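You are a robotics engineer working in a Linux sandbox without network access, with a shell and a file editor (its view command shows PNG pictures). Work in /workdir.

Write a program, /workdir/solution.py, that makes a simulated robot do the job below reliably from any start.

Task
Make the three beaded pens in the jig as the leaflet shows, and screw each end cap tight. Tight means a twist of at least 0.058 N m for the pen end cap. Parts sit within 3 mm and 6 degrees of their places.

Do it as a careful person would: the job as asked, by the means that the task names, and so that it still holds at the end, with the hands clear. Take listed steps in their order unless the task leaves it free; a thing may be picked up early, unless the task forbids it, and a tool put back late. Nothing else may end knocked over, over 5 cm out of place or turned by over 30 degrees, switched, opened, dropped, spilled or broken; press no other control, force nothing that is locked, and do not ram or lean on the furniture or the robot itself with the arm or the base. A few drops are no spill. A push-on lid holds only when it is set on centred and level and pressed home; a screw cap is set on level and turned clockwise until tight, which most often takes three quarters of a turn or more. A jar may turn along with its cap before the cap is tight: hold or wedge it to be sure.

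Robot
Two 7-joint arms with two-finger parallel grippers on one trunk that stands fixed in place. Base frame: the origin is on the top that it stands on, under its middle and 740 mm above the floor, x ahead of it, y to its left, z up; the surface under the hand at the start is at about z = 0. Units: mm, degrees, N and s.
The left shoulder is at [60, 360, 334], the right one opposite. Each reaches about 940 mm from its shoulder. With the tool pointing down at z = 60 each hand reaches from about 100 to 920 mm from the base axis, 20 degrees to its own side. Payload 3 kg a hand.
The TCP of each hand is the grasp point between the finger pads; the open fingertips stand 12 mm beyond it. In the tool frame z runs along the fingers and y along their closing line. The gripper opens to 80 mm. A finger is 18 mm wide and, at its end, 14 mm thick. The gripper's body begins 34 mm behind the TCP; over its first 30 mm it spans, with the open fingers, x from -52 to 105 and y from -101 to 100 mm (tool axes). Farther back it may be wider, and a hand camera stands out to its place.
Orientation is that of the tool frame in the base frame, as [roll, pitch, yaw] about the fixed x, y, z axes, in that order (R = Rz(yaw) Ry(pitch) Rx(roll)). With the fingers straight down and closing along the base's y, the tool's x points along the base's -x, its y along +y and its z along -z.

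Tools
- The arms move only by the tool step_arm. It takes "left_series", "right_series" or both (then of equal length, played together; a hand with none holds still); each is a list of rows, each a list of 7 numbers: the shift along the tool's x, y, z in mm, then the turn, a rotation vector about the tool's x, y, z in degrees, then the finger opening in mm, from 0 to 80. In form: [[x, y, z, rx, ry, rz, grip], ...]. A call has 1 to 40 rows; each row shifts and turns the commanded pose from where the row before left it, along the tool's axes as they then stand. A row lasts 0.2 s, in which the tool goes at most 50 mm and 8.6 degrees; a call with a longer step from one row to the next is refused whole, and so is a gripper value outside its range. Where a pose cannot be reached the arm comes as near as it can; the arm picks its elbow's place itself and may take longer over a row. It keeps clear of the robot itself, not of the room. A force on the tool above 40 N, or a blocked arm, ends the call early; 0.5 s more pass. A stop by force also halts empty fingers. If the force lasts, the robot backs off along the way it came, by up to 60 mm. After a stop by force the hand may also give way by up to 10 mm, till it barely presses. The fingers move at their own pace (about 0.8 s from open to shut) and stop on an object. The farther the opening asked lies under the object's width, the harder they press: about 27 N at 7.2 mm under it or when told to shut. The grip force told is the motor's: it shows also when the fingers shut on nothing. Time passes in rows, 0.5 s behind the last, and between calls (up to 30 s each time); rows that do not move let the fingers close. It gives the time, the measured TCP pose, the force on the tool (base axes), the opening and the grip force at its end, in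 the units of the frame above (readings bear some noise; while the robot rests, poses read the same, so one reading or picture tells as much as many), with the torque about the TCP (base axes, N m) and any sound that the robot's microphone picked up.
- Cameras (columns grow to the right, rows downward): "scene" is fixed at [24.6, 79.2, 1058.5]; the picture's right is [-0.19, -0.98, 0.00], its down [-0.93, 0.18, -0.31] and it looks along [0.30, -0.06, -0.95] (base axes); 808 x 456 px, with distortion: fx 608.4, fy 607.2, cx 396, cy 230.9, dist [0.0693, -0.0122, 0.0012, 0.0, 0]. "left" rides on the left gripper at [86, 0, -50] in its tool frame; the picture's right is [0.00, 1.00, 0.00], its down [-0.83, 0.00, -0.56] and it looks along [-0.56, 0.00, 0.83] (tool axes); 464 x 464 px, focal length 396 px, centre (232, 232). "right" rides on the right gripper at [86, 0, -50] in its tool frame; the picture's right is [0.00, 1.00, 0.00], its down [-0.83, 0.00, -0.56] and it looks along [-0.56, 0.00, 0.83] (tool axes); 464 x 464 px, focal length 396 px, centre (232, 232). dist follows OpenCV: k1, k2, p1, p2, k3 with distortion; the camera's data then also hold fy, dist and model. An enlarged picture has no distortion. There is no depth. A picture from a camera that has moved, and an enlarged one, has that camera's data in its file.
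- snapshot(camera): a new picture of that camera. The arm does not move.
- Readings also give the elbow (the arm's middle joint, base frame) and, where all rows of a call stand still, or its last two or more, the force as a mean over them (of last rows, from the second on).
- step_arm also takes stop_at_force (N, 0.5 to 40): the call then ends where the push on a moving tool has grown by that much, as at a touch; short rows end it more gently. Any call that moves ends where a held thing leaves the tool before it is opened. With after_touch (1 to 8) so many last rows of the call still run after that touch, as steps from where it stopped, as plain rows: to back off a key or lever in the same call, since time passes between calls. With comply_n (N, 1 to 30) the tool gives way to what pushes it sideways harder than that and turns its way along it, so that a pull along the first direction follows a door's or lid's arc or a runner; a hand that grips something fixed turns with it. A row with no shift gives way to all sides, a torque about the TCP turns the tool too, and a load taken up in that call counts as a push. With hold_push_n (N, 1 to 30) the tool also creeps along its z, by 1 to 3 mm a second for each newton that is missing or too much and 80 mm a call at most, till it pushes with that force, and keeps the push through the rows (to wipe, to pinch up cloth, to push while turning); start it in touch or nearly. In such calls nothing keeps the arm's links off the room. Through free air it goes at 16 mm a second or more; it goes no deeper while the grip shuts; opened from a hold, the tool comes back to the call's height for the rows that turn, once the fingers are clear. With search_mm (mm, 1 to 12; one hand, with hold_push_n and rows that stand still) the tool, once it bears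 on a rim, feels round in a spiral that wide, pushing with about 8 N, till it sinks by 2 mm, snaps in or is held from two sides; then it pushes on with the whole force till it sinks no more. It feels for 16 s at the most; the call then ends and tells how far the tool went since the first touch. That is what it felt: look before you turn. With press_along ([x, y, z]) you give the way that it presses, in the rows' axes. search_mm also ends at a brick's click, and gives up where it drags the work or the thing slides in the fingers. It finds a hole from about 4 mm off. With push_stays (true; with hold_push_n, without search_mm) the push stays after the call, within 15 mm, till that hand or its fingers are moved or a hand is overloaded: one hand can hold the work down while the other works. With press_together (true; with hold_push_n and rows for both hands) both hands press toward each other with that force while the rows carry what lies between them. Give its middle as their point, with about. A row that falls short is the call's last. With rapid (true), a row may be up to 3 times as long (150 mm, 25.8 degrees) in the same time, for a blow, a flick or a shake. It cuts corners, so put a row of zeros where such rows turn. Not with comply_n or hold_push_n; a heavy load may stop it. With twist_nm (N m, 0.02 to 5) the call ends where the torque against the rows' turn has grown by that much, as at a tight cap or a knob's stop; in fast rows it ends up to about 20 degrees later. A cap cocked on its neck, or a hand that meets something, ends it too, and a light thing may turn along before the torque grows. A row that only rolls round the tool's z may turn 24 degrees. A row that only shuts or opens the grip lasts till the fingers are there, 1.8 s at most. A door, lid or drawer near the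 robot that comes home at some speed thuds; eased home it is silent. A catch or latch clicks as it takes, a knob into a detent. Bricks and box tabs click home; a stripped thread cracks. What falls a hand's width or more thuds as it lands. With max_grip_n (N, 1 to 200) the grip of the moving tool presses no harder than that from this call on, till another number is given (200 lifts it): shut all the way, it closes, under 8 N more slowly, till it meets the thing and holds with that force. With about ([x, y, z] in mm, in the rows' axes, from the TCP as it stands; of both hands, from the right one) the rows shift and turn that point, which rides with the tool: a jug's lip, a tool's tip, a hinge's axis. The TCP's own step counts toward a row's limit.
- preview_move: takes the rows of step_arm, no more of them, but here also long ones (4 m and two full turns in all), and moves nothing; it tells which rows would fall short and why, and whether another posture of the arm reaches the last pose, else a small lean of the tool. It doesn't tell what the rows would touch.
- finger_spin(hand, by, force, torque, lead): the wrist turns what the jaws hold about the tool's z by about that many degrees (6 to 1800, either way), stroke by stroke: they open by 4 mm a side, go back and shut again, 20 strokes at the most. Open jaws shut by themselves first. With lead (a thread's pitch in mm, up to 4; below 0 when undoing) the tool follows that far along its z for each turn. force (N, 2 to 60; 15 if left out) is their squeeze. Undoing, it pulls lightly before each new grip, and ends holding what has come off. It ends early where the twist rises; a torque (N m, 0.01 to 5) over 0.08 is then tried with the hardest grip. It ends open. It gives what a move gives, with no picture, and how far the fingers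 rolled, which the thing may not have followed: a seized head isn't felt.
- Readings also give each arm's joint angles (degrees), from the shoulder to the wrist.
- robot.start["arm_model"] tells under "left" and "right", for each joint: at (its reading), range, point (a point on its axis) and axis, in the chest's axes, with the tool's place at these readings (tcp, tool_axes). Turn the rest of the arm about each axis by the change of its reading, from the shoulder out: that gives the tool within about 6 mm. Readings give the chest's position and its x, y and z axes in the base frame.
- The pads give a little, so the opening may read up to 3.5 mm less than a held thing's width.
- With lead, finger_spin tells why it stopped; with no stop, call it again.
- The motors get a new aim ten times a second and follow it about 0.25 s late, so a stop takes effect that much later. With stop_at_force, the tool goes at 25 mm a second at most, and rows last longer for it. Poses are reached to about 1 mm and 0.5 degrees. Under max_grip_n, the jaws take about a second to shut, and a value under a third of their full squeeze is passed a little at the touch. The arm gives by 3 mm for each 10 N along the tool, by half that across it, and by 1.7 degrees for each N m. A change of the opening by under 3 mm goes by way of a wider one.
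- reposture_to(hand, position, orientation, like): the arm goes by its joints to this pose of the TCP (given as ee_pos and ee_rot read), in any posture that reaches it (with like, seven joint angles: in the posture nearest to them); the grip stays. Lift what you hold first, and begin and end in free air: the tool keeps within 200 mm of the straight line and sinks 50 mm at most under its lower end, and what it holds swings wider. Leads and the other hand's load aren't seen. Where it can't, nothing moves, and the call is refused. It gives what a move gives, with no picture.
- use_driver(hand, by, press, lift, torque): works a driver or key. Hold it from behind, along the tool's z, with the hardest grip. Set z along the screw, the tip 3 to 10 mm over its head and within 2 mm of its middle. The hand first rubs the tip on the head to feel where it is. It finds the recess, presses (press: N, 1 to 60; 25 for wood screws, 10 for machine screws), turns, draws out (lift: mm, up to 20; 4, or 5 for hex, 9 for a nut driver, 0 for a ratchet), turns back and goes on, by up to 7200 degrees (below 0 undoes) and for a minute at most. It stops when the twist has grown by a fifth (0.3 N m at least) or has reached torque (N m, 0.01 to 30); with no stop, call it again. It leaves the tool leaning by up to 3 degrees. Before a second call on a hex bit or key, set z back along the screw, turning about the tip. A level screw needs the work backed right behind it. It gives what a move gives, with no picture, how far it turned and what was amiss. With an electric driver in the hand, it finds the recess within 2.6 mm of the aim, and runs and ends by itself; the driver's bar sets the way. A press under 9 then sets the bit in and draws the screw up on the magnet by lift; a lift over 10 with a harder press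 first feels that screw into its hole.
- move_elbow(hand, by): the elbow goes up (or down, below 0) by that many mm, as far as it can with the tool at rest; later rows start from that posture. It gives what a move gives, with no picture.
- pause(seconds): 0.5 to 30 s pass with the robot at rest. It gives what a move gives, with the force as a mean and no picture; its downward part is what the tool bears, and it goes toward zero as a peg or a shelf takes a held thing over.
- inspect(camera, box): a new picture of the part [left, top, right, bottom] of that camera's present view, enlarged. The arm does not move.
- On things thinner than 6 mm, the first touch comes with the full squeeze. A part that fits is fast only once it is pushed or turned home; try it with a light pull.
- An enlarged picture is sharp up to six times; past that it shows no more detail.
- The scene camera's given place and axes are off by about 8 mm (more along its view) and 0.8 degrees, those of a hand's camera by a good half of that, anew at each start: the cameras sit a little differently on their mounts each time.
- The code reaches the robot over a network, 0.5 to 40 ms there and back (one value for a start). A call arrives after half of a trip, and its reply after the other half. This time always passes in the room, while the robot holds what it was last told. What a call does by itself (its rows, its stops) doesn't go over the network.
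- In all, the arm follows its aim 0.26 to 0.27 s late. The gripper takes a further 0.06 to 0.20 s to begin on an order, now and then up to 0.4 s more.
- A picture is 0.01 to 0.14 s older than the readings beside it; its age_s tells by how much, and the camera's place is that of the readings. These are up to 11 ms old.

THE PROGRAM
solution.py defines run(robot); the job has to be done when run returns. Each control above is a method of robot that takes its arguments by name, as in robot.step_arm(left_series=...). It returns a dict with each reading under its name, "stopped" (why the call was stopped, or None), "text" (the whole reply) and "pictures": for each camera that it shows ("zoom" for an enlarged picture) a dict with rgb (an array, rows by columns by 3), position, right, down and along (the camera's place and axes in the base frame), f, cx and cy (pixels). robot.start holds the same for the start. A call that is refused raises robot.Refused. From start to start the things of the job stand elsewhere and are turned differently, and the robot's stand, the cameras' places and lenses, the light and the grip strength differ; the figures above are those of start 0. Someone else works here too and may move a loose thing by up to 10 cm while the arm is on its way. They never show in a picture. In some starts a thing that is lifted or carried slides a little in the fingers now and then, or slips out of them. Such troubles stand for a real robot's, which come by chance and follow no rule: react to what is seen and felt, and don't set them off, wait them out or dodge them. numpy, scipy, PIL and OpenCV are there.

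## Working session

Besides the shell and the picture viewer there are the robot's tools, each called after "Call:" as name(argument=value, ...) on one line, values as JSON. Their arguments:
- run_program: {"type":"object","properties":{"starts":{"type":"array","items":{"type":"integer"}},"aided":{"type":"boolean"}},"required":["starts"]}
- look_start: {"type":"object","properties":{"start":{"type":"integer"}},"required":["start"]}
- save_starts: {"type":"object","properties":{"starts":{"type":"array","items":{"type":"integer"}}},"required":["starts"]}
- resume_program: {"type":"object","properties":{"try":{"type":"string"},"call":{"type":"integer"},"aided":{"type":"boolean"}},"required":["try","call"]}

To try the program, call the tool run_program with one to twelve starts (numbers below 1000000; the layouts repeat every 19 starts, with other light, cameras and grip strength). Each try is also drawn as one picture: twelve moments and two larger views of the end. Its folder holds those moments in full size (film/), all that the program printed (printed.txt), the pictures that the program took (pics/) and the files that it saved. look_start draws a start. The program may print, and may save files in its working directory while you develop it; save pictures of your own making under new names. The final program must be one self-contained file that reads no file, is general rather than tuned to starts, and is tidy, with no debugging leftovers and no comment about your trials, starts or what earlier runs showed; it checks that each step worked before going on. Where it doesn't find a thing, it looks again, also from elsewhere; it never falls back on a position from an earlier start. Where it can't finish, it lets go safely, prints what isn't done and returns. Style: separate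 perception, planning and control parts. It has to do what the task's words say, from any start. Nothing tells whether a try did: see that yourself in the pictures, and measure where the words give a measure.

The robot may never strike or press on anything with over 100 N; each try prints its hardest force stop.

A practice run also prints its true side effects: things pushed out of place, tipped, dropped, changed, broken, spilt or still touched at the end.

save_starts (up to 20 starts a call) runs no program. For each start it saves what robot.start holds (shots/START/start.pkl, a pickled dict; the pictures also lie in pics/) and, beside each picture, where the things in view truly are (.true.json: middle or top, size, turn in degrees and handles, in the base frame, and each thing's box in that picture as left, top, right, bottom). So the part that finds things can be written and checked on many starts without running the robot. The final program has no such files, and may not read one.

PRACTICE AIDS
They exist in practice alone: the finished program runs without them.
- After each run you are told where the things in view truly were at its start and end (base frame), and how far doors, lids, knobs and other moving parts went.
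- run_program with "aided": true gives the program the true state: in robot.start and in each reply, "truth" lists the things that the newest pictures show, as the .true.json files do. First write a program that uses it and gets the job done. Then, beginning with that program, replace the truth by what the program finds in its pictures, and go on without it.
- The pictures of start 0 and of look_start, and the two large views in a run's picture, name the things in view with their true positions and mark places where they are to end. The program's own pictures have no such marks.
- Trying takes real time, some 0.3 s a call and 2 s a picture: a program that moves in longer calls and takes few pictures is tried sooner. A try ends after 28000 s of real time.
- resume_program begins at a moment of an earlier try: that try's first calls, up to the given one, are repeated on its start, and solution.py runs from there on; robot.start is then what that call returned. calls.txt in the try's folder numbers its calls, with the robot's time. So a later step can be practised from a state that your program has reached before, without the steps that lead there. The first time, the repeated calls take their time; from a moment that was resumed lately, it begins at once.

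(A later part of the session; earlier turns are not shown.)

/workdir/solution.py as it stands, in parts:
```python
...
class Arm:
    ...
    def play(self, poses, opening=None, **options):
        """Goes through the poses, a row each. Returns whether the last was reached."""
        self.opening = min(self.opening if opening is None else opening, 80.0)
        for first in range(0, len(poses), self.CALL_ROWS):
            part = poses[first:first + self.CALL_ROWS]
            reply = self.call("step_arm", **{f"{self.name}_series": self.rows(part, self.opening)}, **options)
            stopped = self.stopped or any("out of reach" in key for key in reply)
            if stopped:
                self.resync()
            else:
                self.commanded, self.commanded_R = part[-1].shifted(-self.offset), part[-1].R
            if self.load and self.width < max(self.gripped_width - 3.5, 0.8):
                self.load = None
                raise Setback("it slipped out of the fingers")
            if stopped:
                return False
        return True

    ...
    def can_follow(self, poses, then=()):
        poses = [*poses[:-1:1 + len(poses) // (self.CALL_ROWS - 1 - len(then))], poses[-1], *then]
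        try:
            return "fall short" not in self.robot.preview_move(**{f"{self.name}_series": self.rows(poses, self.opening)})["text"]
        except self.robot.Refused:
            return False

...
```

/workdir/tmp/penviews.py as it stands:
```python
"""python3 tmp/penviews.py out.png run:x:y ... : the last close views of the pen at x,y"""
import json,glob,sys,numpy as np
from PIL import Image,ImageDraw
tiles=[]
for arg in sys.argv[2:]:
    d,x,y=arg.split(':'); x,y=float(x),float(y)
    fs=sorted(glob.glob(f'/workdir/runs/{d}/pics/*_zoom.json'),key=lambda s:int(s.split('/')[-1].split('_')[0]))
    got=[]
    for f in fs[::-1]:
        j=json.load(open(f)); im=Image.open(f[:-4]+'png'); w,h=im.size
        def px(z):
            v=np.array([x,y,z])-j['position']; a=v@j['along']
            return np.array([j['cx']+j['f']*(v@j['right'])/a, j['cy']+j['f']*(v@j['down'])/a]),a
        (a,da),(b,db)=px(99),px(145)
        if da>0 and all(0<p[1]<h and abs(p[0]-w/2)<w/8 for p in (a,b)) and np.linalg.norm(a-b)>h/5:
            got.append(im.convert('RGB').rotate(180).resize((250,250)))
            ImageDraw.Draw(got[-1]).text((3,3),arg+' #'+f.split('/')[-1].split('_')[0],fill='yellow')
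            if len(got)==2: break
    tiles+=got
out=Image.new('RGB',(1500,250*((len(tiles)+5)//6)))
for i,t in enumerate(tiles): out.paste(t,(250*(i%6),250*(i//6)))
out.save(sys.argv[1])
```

Call:
run_program(starts=[156,157,158,159,160,161,162,170,171,172,173,174])

```text
start 156: the program ran to its end; ended at 1988 s after 1342 calls; force stops 0; side effects: none; picture: runs/039_start156/film.png
truly, at the start (base frame, mm): pen beading jig middle [279.0, 71.0, 24.0], turned 93.0 degrees; pink pen barrel middle [380.0, -175.0, 77.0], turned -90.0 degrees; round green bead middle [392.0, 273.0, 15.0], turned -45.0 degrees; daisy bead middle [204.0, 165.0, 11.0], turned 27.0 degrees; round pink bead middle [361.0, 482.0, 7.0], turned -42.0 degrees; teal pen barrel middle [380.0, -235.0, 77.0], turned -90.0 degrees; round orange bead middle [483.0, 337.0, 8.0], turned -171.0 degrees; wooden barrel bead middle [203.0, 71.0, 11.0], turned -53.0 degrees; round blue bead middle [304.0, 497.0, 7.0], turned -73.0 degrees; black pen barrel middle [380.0, -115.0, 77.0], turned -90.0 degrees; round red bead middle [261.0, 382.0, 16.0], turned -115.0 degrees; gold lantern bead middle [339.0, 345.0, 19.0], turned 107.0 degrees; round purple bead middle [216.0, 273.0, 8.0], turned 72.0 degrees; pen end cap middle [181.0, -43.0, 8.0], turned 48.0 degrees; pen end cap middle [276.0, -114.0, 16.0], turned 87.0 degrees; pen end cap middle [387.0, -296.0, 8.0], turned 38.0 degrees
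truly, at the end (base frame, mm): pen beading jig middle [279.0, 71.0, 24.0], turned 93.0 degrees; pink pen barrel middle [275.0, 11.0, 81.0], turned -27.0 degrees; round green bead middle [274.0, 10.0, 99.0], turned -103.0 degrees; daisy bead middle [275.0, 11.0, 118.0], turned -87.0 degrees; round pink bead middle [275.0, 11.0, 136.0], turned -105.0 degrees; teal pen barrel middle [271.0, 71.0, 81.0], turned 33.0 degrees; round orange bead middle [271.0, 72.0, 99.0], turned -173.0 degrees; wooden barrel bead middle [271.0, 71.0, 118.0], turned 6.0 degrees; round blue bead middle [271.0, 72.0, 136.0], turned -130.0 degrees; black pen barrel middle [268.0, 130.0, 81.0], turned 34.0 degrees; round red bead middle [268.0, 130.0, 99.0], turned 113.0 degrees; gold lantern bead middle [268.0, 130.0, 118.0], turned 50.0 degrees; round purple bead middle [268.0, 130.0, 136.0], turned -142.0 degrees; pen end cap middle [268.0, 130.0, 151.0], turned 95.0 degrees; pen end cap middle [275.0, 11.0, 151.0], turned 128.0 degrees; pen end cap middle [271.0, 71.0, 151.0], turned 78.0 degrees
purple round bead: as it is held, it cannot be put on
The three pens are made and their caps are tight.

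start 157: the program ran to its end; ended at 1695 s after 1240 calls; force stops 0; side effects: none; picture: runs/039_start157/film.png
truly, at the start (base frame, mm): pen beading jig middle [335.0, 10.0, 24.0], turned -90.0 degrees; pink pen barrel middle [380.0, -225.0, 77.0], turned -90.0 degrees; round green bead middle [248.0, -27.0, 7.0], turned 118.0 degrees; daisy bead middle [238.0, 286.0, 19.0], turned -65.0 degrees; round pink bead middle [182.0, -54.0, 7.0], turned -166.0 degrees; teal pen barrel middle [380.0, -285.0, 77.0], turned -90.0 degrees; round orange bead middle [206.0, 38.0, 7.0], turned 170.0 degrees; wooden barrel bead middle [214.0, 209.0, 11.0], turned -97.0 degrees; black pen barrel middle [380.0, -165.0, 77.0], turned -90.0 degrees; round red bead middle [266.0, 194.0, 15.0], turned 92.0 degrees; gold lantern bead middle [312.0, 185.0, 19.0], turned 146.0 degrees; round purple bead middle [195.0, 116.0, 7.0], turned -87.0 degrees; beaded pen leaflet middle [550.0, 31.0, 133.0], turned -91.0 degrees; pen barrel board middle [335.0, -225.0, 19.0], turned -90.0 degrees; bead peg board middle [335.0, 265.0, 13.0], turned -90.0 degrees; round black bead middle [275.0, 237.0, 20.0], turned -90.0 degrees
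truly, at the end (base frame, mm): pen beading jig middle [335.0, 10.0, 24.0], turned -90.0 degrees; pink pen barrel middle [343.0, 69.0, 81.0], turned -150.0 degrees; daisy bead middle [344.0, 68.0, 118.0], turned -87.0 degrees; teal pen barrel middle [344.0, 11.0, 81.0], turned 31.0 degrees; round orange bead middle [345.0, 12.0, 99.0], turned 111.0 degrees; wooden barrel bead middle [345.0, 12.0, 118.0], turned -156.0 degrees; round blue bead middle [344.0, 13.0, 136.0], turned -18.0 degrees; black pen barrel middle [343.0, -50.0, 81.0], turned 32.0 degrees; round red bead middle [342.0, -49.0, 99.0], turned 33.0 degrees; gold lantern bead middle [342.0, -49.0, 118.0], turned 88.0 degrees; round purple bead middle [342.0, -49.0, 136.0], turned -139.0 degrees; pen end cap middle [345.0, 13.0, 151.0], turned 101.0 degrees; pen end cap middle [343.0, -49.0, 151.0], turned 152.0 degrees; pen end cap middle [344.0, 68.0, 151.0], turned -25.0 degrees
The three pens are made and their caps are tight.

start 158: the program ran to its end; ended at 1997 s after 1397 calls; force stops 0; side effects: none; picture: runs/039_start158/film.png
truly, at the start (base frame, mm): pen beading jig middle [335.0, -40.0, 24.0], turned -90.0 degrees; pink pen barrel middle [380.0, -275.0, 77.0], turned -90.0 degrees; round green bead middle [477.0, 289.0, 7.0], turned -118.0 degrees; daisy bead middle [224.0, 118.0, 19.0], turned -169.0 degrees; round pink bead middle [407.0, -74.0, 7.0], turned 145.0 degrees; teal pen barrel middle [380.0, -335.0, 77.0], turned -90.0 degrees; round orange bead middle [401.0, 226.0, 15.0], turned -115.0 degrees; wooden barrel bead middle [303.0, 238.0, 19.0], turned -29.0 degrees; round blue bead middle [403.0, 11.0, 7.0], turned -125.0 degrees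; black pen barrel middle [380.0, -215.0, 77.0], turned -90.0 degrees; round red bead middle [223.0, 310.0, 15.0], turned -69.0 degrees; gold lantern bead middle [306.0, 369.0, 11.0], turned 83.0 degrees; round purple bead middle [237.0, -8.0, 7.0], turned 86.0 degrees; pen end cap middle [332.0, -238.0, 16.0], turned 143.0 degrees; pen end cap middle [202.0, -314.0, 8.0], turned 88.0 degrees; pen end cap middle [456.0, -402.0, 8.0], turned -7.0 degrees
truly, at the end (base frame, mm): pen beading jig middle [335.0, -40.0, 24.0], turned -90.0 degrees; pink pen barrel middle [343.0, 21.0, 81.0], turned 31.0 degrees; round green bead middle [343.0, 21.0, 99.0], turned -179.0 degrees; daisy bead middle [343.0, 21.0, 118.0], turned 88.0 degrees; round pink bead middle [343.0, 21.0, 136.0], turned -156.0 degrees; teal pen barrel middle [343.0, -41.0, 81.0], turned 30.0 degrees; round orange bead middle [344.0, -42.0, 99.0], turned -164.0 degrees; wooden barrel bead middle [344.0, -42.0, 118.0], turned -86.0 degrees; round blue bead middle [344.0, -42.0, 136.0], turned -65.0 degrees; black pen barrel middle [343.0, -100.0, 81.0], turned -28.0 degrees; round red bead middle [344.0, -101.0, 99.0], turned -131.0 degrees; gold lantern bead middle [344.0, -101.0, 118.0], turned 133.0 degrees; round purple bead middle [344.0, -101.0, 136.0], turned 141.0 degrees; pen end cap middle [343.0, 21.0, 151.0], turned -172.0 degrees; pen end cap middle [344.0, -101.0, 151.0], turned 128.0 degrees; pen end cap middle [344.0, -42.0, 151.0], turned 38.0 degrees
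purple round bead: it is no longer where it was seen
The three pens are made and their caps are tight.

start 159: the program ran to its end; ended at 2222 s after 1493 calls; force stops 0; side effects: none; picture: runs/039_start159/film.png
truly, at the start (base frame, mm): pen beading jig middle [285.0, -90.0, 24.0], turned -90.0 degrees; pink pen barrel middle [330.0, -325.0, 77.0], turned -90.0 degrees; round green bead middle [151.0, 196.0, 7.0], turned -54.0 degrees; daisy bead middle [310.0, 343.0, 11.0], turned 122.0 degrees; round pink bead middle [200.0, -150.0, 7.0], turned -52.0 degrees; teal pen barrel middle [330.0, -385.0, 77.0], turned -90.0 degrees; round orange bead middle [372.0, -31.0, 7.0], turned -7.0 degrees; wooden barrel bead middle [148.0, -26.0, 11.0], turned -167.0 degrees; round blue bead middle [204.0, 316.0, 7.0], turned 46.0 degrees; black pen barrel middle [330.0, -265.0, 77.0], turned -90.0 degrees; round red bead middle [164.0, 91.0, 7.0], turned -12.0 degrees; gold lantern bead middle [325.0, 97.0, 19.0], turned -67.0 degrees; round purple bead middle [426.0, 180.0, 7.0], turned 66.0 degrees; pen end cap middle [128.0, -168.0, 8.0], turned -104.0 degrees; pen end cap middle [193.0, -294.0, 16.0], turned 171.0 degrees; pen end cap middle [502.0, -370.0, 8.0], turned -58.0 degrees
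truly, at the end (base frame, mm): pen beading jig middle [285.0, -90.0, 24.0], turned -90.0 degrees; pink pen barrel middle [293.0, -30.0, 81.0], turned -31.0 degrees; round green bead middle [294.0, -29.0, 99.0], turned -115.0 degrees; daisy bead middle [294.0, -30.0, 118.0], turned 89.0 degrees; teal pen barrel middle [293.0, -90.0, 81.0], turned 30.0 degrees; round orange bead middle [293.0, -89.0, 99.0], turned -79.0 degrees; wooden barrel bead middle [293.0, -90.0, 118.0], turned 143.0 degrees; round blue bead middle [293.0, -90.0, 136.0], turned 17.0 degrees; black pen barrel middle [293.0, -150.0, 81.0], turned -150.0 degrees; round red bead middle [292.0, -151.0, 99.0], turned -73.0 degrees; gold lantern bead middle [293.0, -151.0, 118.0], turned -45.0 degrees; round purple bead middle [293.0, -151.0, 136.0], turned 7.0 degrees; pen end cap middle [293.0, -151.0, 151.0], turned 156.0 degrees; pen end cap middle [294.0, -30.0, 151.0], turned -146.0 degrees; pen end cap middle [293.0, -90.0, 151.0], turned -11.0 degrees
making room: it is no longer where it was seen
The three pens are made and their caps are tight.

start 160: the program ran to its end; ended at 1908 s after 1301 calls; force stops 0; side effects: none; picture: runs/039_start160/film.png
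truly, at the start (base frame, mm): pen beading jig middle [281.0, -36.0, 24.0], turned 98.0 degrees; pink pen barrel middle [380.0, -275.0, 77.0], turned -90.0 degrees; round green bead middle [296.0, 101.0, 15.0], turned 18.0 degrees; daisy bead middle [247.0, 69.0, 11.0], turned -83.0 degrees; round pink bead middle [378.0, -61.0, 7.0], turned -71.0 degrees; teal pen barrel middle [380.0, -335.0, 77.0], turned -90.0 degrees; round orange bead middle [220.0, 170.0, 7.0], turned -130.0 degrees; wooden barrel bead middle [219.0, 329.0, 11.0], turned -3.0 degrees; round blue bead middle [398.0, 382.0, 8.0], turned -36.0 degrees; black pen barrel middle [380.0, -215.0, 77.0], turned -90.0 degrees; round red bead middle [199.0, 46.0, 7.0], turned -155.0 degrees; gold lantern bead middle [329.0, 395.0, 11.0], turned 2.0 degrees; round purple bead middle [191.0, -31.0, 7.0], turned -22.0 degrees; pen end cap middle [362.0, -120.0, 8.0], turned -72.0 degrees; pen end cap middle [191.0, -281.0, 8.0], turned -152.0 degrees; pen end cap middle [324.0, -351.0, 16.0], turned 16.0 degrees
truly, at the end (base frame, mm): pen beading jig middle [281.0, -36.0, 24.0], turned 98.0 degrees; pink pen barrel middle [281.0, -97.0, 81.0], turned -142.0 degrees; round green bead middle [280.0, -96.0, 99.0], turned -42.0 degrees; daisy bead middle [280.0, -98.0, 118.0], turned -81.0 degrees; round pink bead middle [280.0, -98.0, 136.0], turned -11.0 degrees; teal pen barrel middle [273.0, -36.0, 81.0], turned 38.0 degrees; wooden barrel bead middle [274.0, -35.0, 118.0], turned -67.0 degrees; round blue bead middle [275.0, -35.0, 136.0], turned -144.0 degrees; black pen barrel middle [264.0, 22.0, 81.0], turned 38.0 degrees; round red bead middle [264.0, 22.0, 99.0], turned -95.0 degrees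; gold lantern bead middle [263.0, 23.0, 118.0], turned -82.0 degrees; round purple bead middle [263.0, 23.0, 136.0], turned 38.0 degrees; pen end cap middle [281.0, -97.0, 151.0], turned -123.0 degrees; pen end cap middle [263.0, 23.0, 151.0], turned -111.0 degrees; pen end cap middle [274.0, -36.0, 151.0], turned 59.0 degrees
red round bead: it is no longer where it was seen
The three pens are made and their caps are tight.

start 161: the program ran to its end; ended at 2517 s after 1830 calls; force stops 0; side effects: none; picture: runs/039_start161/film.png
truly, at the start (base frame, mm): pen beading jig middle [224.0, -1.0, 24.0], turned 152.0 degrees; pink pen barrel middle [380.0, -275.0, 77.0], turned -90.0 degrees; round green bead middle [474.0, 299.0, 7.0], turned -79.0 degrees; daisy bead middle [318.0, 168.0, 13.0], turned -45.0 degrees; round pink bead middle [401.0, 86.0, 7.0], turned -81.0 degrees; teal pen barrel middle [380.0, -335.0, 77.0], turned -90.0 degrees; round orange bead middle [259.0, 148.0, 15.0], turned 120.0 degrees; wooden barrel bead middle [218.0, 135.0, 11.0], turned 149.0 degrees; round blue bead middle [482.0, 237.0, 8.0], turned 134.0 degrees; black pen barrel middle [380.0, -215.0, 77.0], turned -90.0 degrees; round red bead middle [358.0, -12.0, 7.0], turned -38.0 degrees; gold lantern bead middle [329.0, 368.0, 10.0], turned 12.0 degrees; round purple bead middle [425.0, 153.0, 15.0], turned -176.0 degrees; pen end cap middle [337.0, -117.0, 8.0], turned -21.0 degrees; pen end cap middle [325.0, -305.0, 16.0], turned -99.0 degrees; beaded pen leaflet middle [567.0, -60.0, 133.0], turned -92.0 degrees
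truly, at the end (base frame, mm): pen beading jig middle [224.0, -1.0, 24.0], turned 152.0 degrees; pink pen barrel middle [274.0, -36.0, 81.0], turned -28.0 degrees; round green bead middle [273.0, -37.0, 99.0], turned -143.0 degrees; daisy bead middle [274.0, -35.0, 118.0], turned -28.0 degrees; round pink bead middle [274.0, -35.0, 136.0], turned -171.0 degrees; teal pen barrel middle [220.0, -8.0, 81.0], turned 30.0 degrees; round orange bead middle [221.0, -7.0, 99.0], turned -172.0 degrees; wooden barrel bead middle [221.0, -7.0, 118.0], turned 78.0 degrees; round blue bead middle [221.0, -7.0, 136.0], turned 78.0 degrees; black pen barrel middle [167.0, 20.0, 81.0], turned 33.0 degrees; round red bead middle [167.0, 20.0, 99.0], turned 17.0 degrees; gold lantern bead middle [168.0, 21.0, 118.0], turned -30.0 degrees; round purple bead middle [168.0, 21.0, 136.0], turned 69.0 degrees; pen end cap middle [274.0, -36.0, 151.0], turned 18.0 degrees; pen end cap middle [220.0, -8.0, 151.0], turned -57.0 degrees; pen end cap middle [168.0, 21.0, 151.0], turned 47.0 degrees
white daisy bead: it is no longer where it was seen
The three pens are made and their caps are tight.

start 162: the program ran to its end; ended at 2144 s after 1377 calls; force stops 0; side effects: none; picture: runs/039_start162/film.png
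truly, at the start (base frame, mm): pen beading jig middle [239.0, -139.0, 24.0], turned 139.0 degrees; pink pen barrel middle [330.0, -375.0, 77.0], turned -90.0 degrees; round green bead middle [381.0, -13.0, 8.0], turned -168.0 degrees; daisy bead middle [260.0, 135.0, 19.0], turned 96.0 degrees; round pink bead middle [308.0, 166.0, 15.0], turned 6.0 degrees; teal pen barrel middle [330.0, -435.0, 77.0], turned -90.0 degrees; round orange bead middle [225.0, 289.0, 7.0], turned -123.0 degrees; wooden barrel bead middle [312.0, 199.0, 19.0], turned -103.0 degrees; round blue bead middle [150.0, 256.0, 7.0], turned -115.0 degrees; black pen barrel middle [330.0, -315.0, 77.0], turned -90.0 degrees; round red bead middle [364.0, 151.0, 15.0], turned 112.0 degrees; gold lantern bead middle [150.0, 61.0, 10.0], turned -75.0 degrees; round purple bead middle [375.0, -187.0, 7.0], turned 84.0 degrees; pen end cap middle [371.0, -54.0, 8.0], turned 68.0 degrees; pen end cap middle [240.0, -375.0, 16.0], turned -90.0 degrees; pen end cap middle [379.0, -496.0, 7.0], turned 58.0 degrees
truly, at the end (base frame, mm): pen beading jig middle [239.0, -139.0, 24.0], turned 139.0 degrees; pink pen barrel middle [279.0, -184.0, 81.0], turned -41.0 degrees; round green bead middle [280.0, -184.0, 99.0], turned 130.0 degrees; daisy bead middle [279.0, -185.0, 118.0], turned 141.0 degrees; round pink bead middle [279.0, -185.0, 136.0], turned -53.0 degrees; teal pen barrel middle [234.0, -146.0, 81.0], turned -41.0 degrees; round orange bead middle [234.0, -147.0, 99.0], turned -50.0 degrees; wooden barrel bead middle [233.0, -146.0, 118.0], turned -53.0 degrees; round blue bead middle [233.0, -147.0, 136.0], turned -55.0 degrees; black pen barrel middle [188.0, -106.0, 81.0], turned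 -159.0 degrees; round red bead middle [188.0, -107.0, 99.0], turned 168.0 degrees; gold lantern bead middle [188.0, -106.0, 118.0], turned -87.0 degrees; round purple bead middle [188.0, -106.0, 136.0], turned -98.0 degrees; pen end cap middle [279.0, -185.0, 151.0], turned -12.0 degrees; pen end cap middle [234.0, -146.0, 151.0], turned -49.0 degrees; pen end cap middle [188.0, -106.0, 151.0], turned -143.0 degrees
The three pens are made and their caps are tight.

start 170: the program ran to its end; ended at 1872 s after 1274 calls; force stops 0; side effects: none; picture: runs/039_start170/film.png
truly, at the start (base frame, mm): pen beading jig middle [335.0, 60.0, 24.0], turned -90.0 degrees; pink pen barrel middle [380.0, -175.0, 77.0], turned -90.0 degrees; daisy bead middle [425.0, 113.0, 11.0], turned -102.0 degrees; round pink bead middle [258.0, 31.0, 7.0], turned 171.0 degrees; teal pen barrel middle [380.0, -235.0, 77.0], turned -90.0 degrees; round orange bead middle [406.0, 449.0, 8.0], turned -137.0 degrees; wooden barrel bead middle [330.0, 239.0, 19.0], turned -105.0 degrees; round blue bead middle [411.0, 298.0, 15.0], turned -129.0 degrees; black pen barrel middle [380.0, -115.0, 77.0], turned -90.0 degrees; round red bead middle [452.0, 393.0, 7.0], turned 54.0 degrees; gold lantern bead middle [187.0, 44.0, 11.0], turned -54.0 degrees; round purple bead middle [359.0, 276.0, 15.0], turned -11.0 degrees; pen end cap middle [314.0, -79.0, 16.0], turned 95.0 degrees; pen end cap middle [150.0, -124.0, 8.0], turned 125.0 degrees; pen end cap middle [173.0, -224.0, 8.0], turned -129.0 degrees; beaded pen leaflet middle [563.0, 48.0, 133.0], turned -87.0 degrees
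truly, at the end (base frame, mm): pen beading jig middle [360.0, 43.0, 24.0], turned -89.0 degrees; pink pen barrel middle [367.0, 103.0, 81.0], turned 34.0 degrees; round green bead middle [367.0, 103.0, 99.0], turned -129.0 degrees; daisy bead middle [367.0, 104.0, 118.0], turned 92.0 degrees; round pink bead middle [367.0, 104.0, 136.0], turned 112.0 degrees; teal pen barrel middle [368.0, 43.0, 81.0], turned 31.0 degrees; round orange bead middle [368.0, 43.0, 99.0], turned 8.0 degrees; wooden barrel bead middle [367.0, 44.0, 118.0], turned -46.0 degrees; round blue bead middle [367.0, 44.0, 136.0], turned 173.0 degrees; black pen barrel middle [369.0, -17.0, 81.0], turned 151.0 degrees; round red bead middle [369.0, -16.0, 99.0], turned -6.0 degrees; gold lantern bead middle [368.0, -16.0, 118.0], turned -89.0 degrees; round purple bead middle [368.0, -16.0, 136.0], turned -74.0 degrees; pen end cap middle [367.0, 103.0, 151.0], turned 139.0 degrees; pen end cap middle [368.0, -16.0, 151.0], turned 165.0 degrees; pen end cap middle [368.0, 44.0, 151.0], turned -85.0 degrees
The three pens are made and their caps are tight.

start 171: the program ran to its end; ended at 1855 s after 1357 calls; force stops 0; side effects: none; picture: runs/039_start171/film.png
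truly, at the start (base frame, mm): pen beading jig middle [335.0, 10.0, 24.0], turned -90.0 degrees; pink pen barrel middle [380.0, -225.0, 77.0], turned -90.0 degrees; round green bead middle [211.0, 199.0, 7.0], turned 166.0 degrees; daisy bead middle [447.0, 333.0, 11.0], turned -155.0 degrees; round pink bead middle [189.0, 296.0, 7.0], turned -101.0 degrees; teal pen barrel middle [380.0, -285.0, 77.0], turned -90.0 degrees; round orange bead middle [220.0, 130.0, 7.0], turned 119.0 degrees; wooden barrel bead middle [195.0, -9.0, 11.0], turned 16.0 degrees; round blue bead middle [344.0, 284.0, 15.0], turned -63.0 degrees; black pen barrel middle [380.0, -165.0, 77.0], turned -90.0 degrees; round red bead middle [390.0, 422.0, 7.0], turned 56.0 degrees; gold lantern bead middle [213.0, 395.0, 11.0], turned -13.0 degrees; round purple bead middle [416.0, 111.0, 7.0], turned -123.0 degrees; pen end cap middle [260.0, 2.0, 8.0], turned -157.0 degrees; beaded pen leaflet middle [571.0, -14.0, 133.0], turned -89.0 degrees; round yellow bead middle [395.0, 349.0, 20.0], turned -90.0 degrees
truly, at the end (base frame, mm): pen beading jig middle [335.0, 10.0, 24.0], turned -90.0 degrees; pink pen barrel middle [343.0, 70.0, 81.0], turned 31.0 degrees; round green bead middle [344.0, 70.0, 99.0], turned 113.0 degrees; daisy bead middle [343.0, 71.0, 118.0], turned 91.0 degrees; round pink bead middle [343.0, 71.0, 136.0], turned -164.0 degrees; teal pen barrel middle [343.0, 10.0, 81.0], turned 29.0 degrees; round orange bead middle [344.0, 10.0, 99.0], turned 174.0 degrees; wooden barrel bead middle [343.0, 10.0, 118.0], turned 72.0 degrees; round blue bead middle [342.0, 10.0, 136.0], turned -133.0 degrees; black pen barrel middle [343.0, -50.0, 81.0], turned 30.0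 degrees; round red bead middle [342.0, -49.0, 99.0], turned 0.0 degrees; gold lantern bead middle [342.0, -50.0, 118.0], turned -85.0 degrees; round purple bead middle [342.0, -50.0, 136.0], turned 179.0 degrees; pen end cap middle [343.0, 10.0, 151.0], turned -117.0 degrees; pen end cap middle [343.0, -49.0, 151.0], turned -175.0 degrees; pen end cap middle [343.0, 70.0, 151.0], turned 168.0 degrees
chrome end cap: it is no longer where it was seen
The three pens are made and their caps are tight.

start 172: the program ran to its end; ended at 1946 s after 1390 calls; force stops 0; side effects: none; picture: runs/039_start172/film.png
truly, at the start (base frame, mm): pen beading jig middle [322.0, 52.0, 24.0], turned -94.0 degrees; pink pen barrel middle [380.0, -175.0, 77.0], turned -90.0 degrees; round green bead middle [233.0, 278.0, 15.0], turned -24.0 degrees; daisy bead middle [342.0, 268.0, 19.0], turned 6.0 degrees; round pink bead middle [419.0, 71.0, 7.0], turned 136.0 degrees; teal pen barrel middle [380.0, -235.0, 77.0], turned -90.0 degrees; round orange bead middle [219.0, 175.0, 7.0], turned -146.0 degrees; wooden barrel bead middle [414.0, 4.0, 11.0], turned 91.0 degrees; round blue bead middle [258.0, 431.0, 15.0], turned -22.0 degrees; black pen barrel middle [380.0, -115.0, 77.0], turned -90.0 degrees; round red bead middle [354.0, 454.0, 15.0], turned -2.0 degrees; gold lantern bead middle [391.0, 382.0, 19.0], turned -154.0 degrees; round purple bead middle [307.0, 176.0, 7.0], turned -88.0 degrees; pen end cap middle [242.0, -81.0, 16.0], turned -104.0 degrees; pen end cap middle [371.0, -272.0, 16.0], turned 158.0 degrees; pen end cap middle [302.0, -326.0, 8.0], turned -132.0 degrees
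truly, at the end (base frame, mm): pen beading jig middle [322.0, 52.0, 24.0], turned -94.0 degrees; pink pen barrel middle [334.0, 112.0, 81.0], turned 27.0 degrees; round green bead middle [335.0, 112.0, 99.0], turned -84.0 degrees; daisy bead middle [335.0, 112.0, 118.0], turned -93.0 degrees; round pink bead middle [335.0, 112.0, 136.0], turned -164.0 degrees; teal pen barrel middle [330.0, 51.0, 81.0], turned -154.0 degrees; round orange bead middle [329.0, 51.0, 99.0], turned 154.0 degrees; wooden barrel bead middle [330.0, 51.0, 118.0], turned 155.0 degrees; round blue bead middle [330.0, 51.0, 136.0], turned -86.0 degrees; black pen barrel middle [326.0, -9.0, 81.0], turned 25.0 degrees; round red bead middle [327.0, -9.0, 99.0], turned -60.0 degrees; gold lantern bead middle [326.0, -9.0, 118.0], turned 133.0 degrees; round purple bead middle [326.0, -9.0, 136.0], turned -24.0 degrees; pen end cap middle [334.0, 112.0, 151.0], turned -64.0 degrees; pen end cap middle [330.0, 51.0, 151.0], turned -163.0 degrees; pen end cap middle [326.0, -9.0, 151.0], turned -86.0 degrees
The three pens are made and their caps are tight.

start 173: the program ran to its end; ended at 1847 s after 1315 calls; force stops 0; side effects: none; picture: runs/039_start173/film.png
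truly, at the start (base frame, mm): pen beading jig middle [239.0, -44.0, 24.0], turned 103.0 degrees; pink pen barrel middle [380.0, -275.0, 77.0], turned -90.0 degrees; round green bead middle [292.0, 343.0, 7.0], turned 24.0 degrees; daisy bead middle [198.0, 188.0, 11.0], turned -161.0 degrees; round pink bead middle [339.0, -41.0, 7.0], turned -174.0 degrees; teal pen barrel middle [380.0, -335.0, 77.0], turned -90.0 degrees; round orange bead middle [196.0, 289.0, 7.0], turned -39.0 degrees; wooden barrel bead middle [209.0, 134.0, 11.0], turned 65.0 degrees; round blue bead middle [424.0, -6.0, 7.0], turned -27.0 degrees; black pen barrel middle [380.0, -215.0, 77.0], turned -90.0 degrees; round red bead middle [239.0, 377.0, 7.0], turned -77.0 degrees; gold lantern bead middle [180.0, 242.0, 11.0], turned -114.0 degrees; round purple bead middle [373.0, 251.0, 15.0], turned 62.0 degrees; beaded pen leaflet middle [558.0, -23.0, 133.0], turned -88.0 degrees; round yellow bead middle [395.0, 299.0, 20.0], turned -90.0 degrees; bead peg board middle [335.0, 215.0, 13.0], turned -90.0 degrees
truly, at the end (base frame, mm): pen beading jig middle [239.0, -44.0, 24.0], turned 103.0 degrees; pink pen barrel middle [245.0, -104.0, 81.0], turned -17.0 degrees; daisy bead middle [245.0, -103.0, 118.0], turned 102.0 degrees; round pink bead middle [245.0, -103.0, 136.0], turned -115.0 degrees; teal pen barrel middle [232.0, -46.0, 81.0], turned 42.0 degrees; wooden barrel bead middle [231.0, -46.0, 118.0], turned 7.0 degrees; round blue bead middle [231.0, -46.0, 136.0], turned 32.0 degrees; black pen barrel middle [218.0, 13.0, 81.0], turned 47.0 degrees; round red bead middle [218.0, 14.0, 99.0], turned -136.0 degrees; gold lantern bead middle [219.0, 13.0, 118.0],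 turned -171.0 degrees; round purple bead middle [219.0, 14.0, 136.0], turned 2.0 degrees; pen end cap middle [232.0, -46.0, 151.0], turned -83.0 degrees; pen end cap middle [219.0, 13.0, 151.0], turned 140.0 degrees; pen end cap middle [245.0, -104.0, 151.0], turned 77.0 degrees
The three pens are made and their caps are tight.

start 174: the program ran to its end; ended at 1787 s after 1228 calls; force stops 0; side effects: none; picture: runs/039_start174/film.png
truly, at the start (base frame, mm): pen beading jig middle [327.0, -45.0, 24.0], turned -86.0 degrees; pink pen barrel middle [330.0, -275.0, 77.0], turned -90.0 degrees; round green bead middle [425.0, 302.0, 7.0], turned -62.0 degrees; daisy bead middle [334.0, 246.0, 19.0], turned -99.0 degrees; round pink bead middle [408.0, 247.0, 7.0], turned -139.0 degrees; teal pen barrel middle [330.0, -335.0, 77.0], turned -90.0 degrees; round orange bead middle [255.0, 20.0, 7.0], turned 11.0 degrees; wooden barrel bead middle [212.0, -122.0, 11.0], turned -165.0 degrees; round blue bead middle [301.0, 174.0, 15.0], turned 177.0 degrees; black pen barrel middle [330.0, -215.0, 77.0], turned -90.0 degrees; round red bead middle [376.0, 152.0, 15.0], turned 110.0 degrees; gold lantern bead middle [145.0, 142.0, 11.0], turned 116.0 degrees; round purple bead middle [133.0, -5.0, 7.0], turned -152.0 degrees; pen end cap middle [229.0, -156.0, 8.0], turned -103.0 degrees; pen end cap middle [271.0, -428.0, 8.0], turned -98.0 degrees; beaded pen leaflet middle [524.0, -57.0, 133.0], turned -92.0 degrees
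truly, at the end (base frame, mm): pen beading jig middle [327.0, -45.0, 24.0], turned -86.0 degrees; pink pen barrel middle [331.0, 16.0, 81.0], turned 34.0 degrees; round green bead middle [330.0, 16.0, 99.0], turned -123.0 degrees; daisy bead middle [331.0, 17.0, 118.0], turned -86.0 degrees; round pink bead middle [331.0, 17.0, 136.0], turned 146.0 degrees; teal pen barrel middle [335.0, -45.0, 81.0], turned -146.0 degrees; round orange bead middle [336.0, -45.0, 99.0], turned 53.0 degrees; wooden barrel bead middle [335.0, -46.0, 118.0], turned -100.0 degrees; round blue bead middle [335.0, -46.0, 136.0], turned 120.0 degrees; black pen barrel middle [339.0, -104.0, 81.0], turned 34.0 degrees; round red bead middle [340.0, -104.0, 99.0], turned 53.0 degrees; gold lantern bead middle [339.0, -104.0, 118.0], turned 51.0 degrees; round purple bead middle [339.0, -104.0, 136.0], turned 150.0 degrees; pen end cap middle [331.0, 16.0, 151.0], turned -63.0 degrees; pen end cap middle [339.0, -104.0, 151.0], turned -81.0 degrees; pen end cap middle [335.0, -45.0, 151.0], turned -159.0 degrees
The three pens are made and their caps are tight.
```

```bash
cd /workdir && cp -r src src_039 && cp solution.py tmp/solution_039.py && python3 tmp/penviews.py tmp/end1.png 039_start157:343:69 039_start157:344:11 039_start157:343:-50 039_start159:293:-30 039_start160:273:-36 039_start173:245:-104 039_start173:232:-46 039_start160:281:-97 039_start158:343:-41 && tail -150 runs/039_start157/calls.txt | awk '{printf "%s:%s:%s ", $1,$2,$4}' | sed 's/step_arm/S/g; s/preview_move/p/g; s/inspect/I/g'
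```

```text
1091:1453.9:I 1092:1454.2:p 1093:1458.5:S 1094:1458.5:I 1095:1458.6:p 1096:1461.5:S 1097:1461.5:I 1098:1461.8:I 1099:1462.0:p 1100:1464.3:S 1101:1464.3:p 1102:1464.3:I 1103:1465.9:S 1104:1466.9:S 1105:1467.8:S 1106:1468.7:S 1107:1469.6:S 1108:1470.6:S 1109:1472.8:S 1110:1474.1:S 1111:1475.7:S 1112:1475.8:p 1113:1478.3:S 1114:1478.3:I 1115:1478.4:p 1116:1480.2:S 1117:1480.2:I 1118:1480.2:p 1119:1483.2:S 1120:1483.2:I 1121:1483.8:p 1122:1489.9:S 1123:1489.9:p 1124:1490.8:S 1125:1491.8:S 1126:1494.1:S 1127:1495.0:S 1128:1495.9:S 1129:1496.9:S 1130:1515.1:finger_spin 1131:1516.1:S 1132:1517.0:S 1133:1517.9:S 1134:1518.9:S 1135:1519.8:S 1136:1538.3:finger_spin 1137:1539.3:S 1138:1540.2:S 1139:1541.1:S 1140:1542.1:S 1141:1543.0:S 1142:1568.9:finger_spin 1143:1569.8:S 1144:1570.8:S 1145:1571.7:S 1146:1595.8:finger_spin 1147:1596.7:S 1148:1598.4:S 1149:1598.5:p 1150:1599.6:S 1151:1599.6:I 1152:1599.7:p 1153:1601.8:S 1154:1601.9:I 1155:1602.5:p 1156:1604.2:S 1157:1604.2:I 1158:1604.3:p 1159:1606.0:S 1160:1606.0:I 1161:1606.2:p 1162:1608.5:S 1163:1608.5:I 1164:1609.0:p 1165:1613.7:S 1166:1613.7:p 1167:1614.7:S 1168:1615.6:S 1169:1616.5:S 1170:1618.8:S 1171:1619.8:S 1172:1620.7:S 1173:1621.6:S 1174:1622.5:S 1175:1623.5:S 1176:1624.8:S 1177:1628.3:S 1178:1629.1:S 1179:1630.2:S 1180:1631.7:S 1181:1633.0:S 1182:1633.7:S 1183:1635.1:S 1184:1636.0:S 1185:1636.9:S 1186:1637.8:S 1187:1638.8:S 1188:1639.7:S 1189:1640.6:S 1190:1641.8:S 1191:1643.3:S 1192:1643.4:p 1193:1644.5:S 1194:1644.5:I 1195:1644.6:p 1196:1647.5:S 1197:1647.5:I 1198:1648.1:p 1199:1650.4:S 1200:1650.4:I 1201:1650.5:p 1202:1653.7:S 1203:1653.7:I 1204:1653.8:p 1205:1656.2:S 1206:1656.2:I 1207:1656.3:p 1208:1658.4:S 1209:1658.4:I 1210:1659.0:p 1211:1662.3:S 1212:1662.3:p 1213:1663.2:S 1214:1664.1:S 1215:1665.1:S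 1216:1666.0:S 1217:1666.9:S 1218:1669.3:S 1219:1670.2:S 1220:1671.7:S 1221:1672.4:S 1222:1673.4:S 1223:1674.3:S 1224:1675.2:S 1225:1676.3:S 1226:1677.9:S 1227:1678.0:p 1228:1679.1:S 1229:1679.1:I 1230:1679.2:p 1231:1682.3:S 1232:1682.3:I 1233:1683.0:p 1234:1685.3:S 1235:1685.3:I 1236:1685.4:p 1237:1688.5:S 1238:1688.6:I 1239:1688.7:p 1240:1695.0:S 
```

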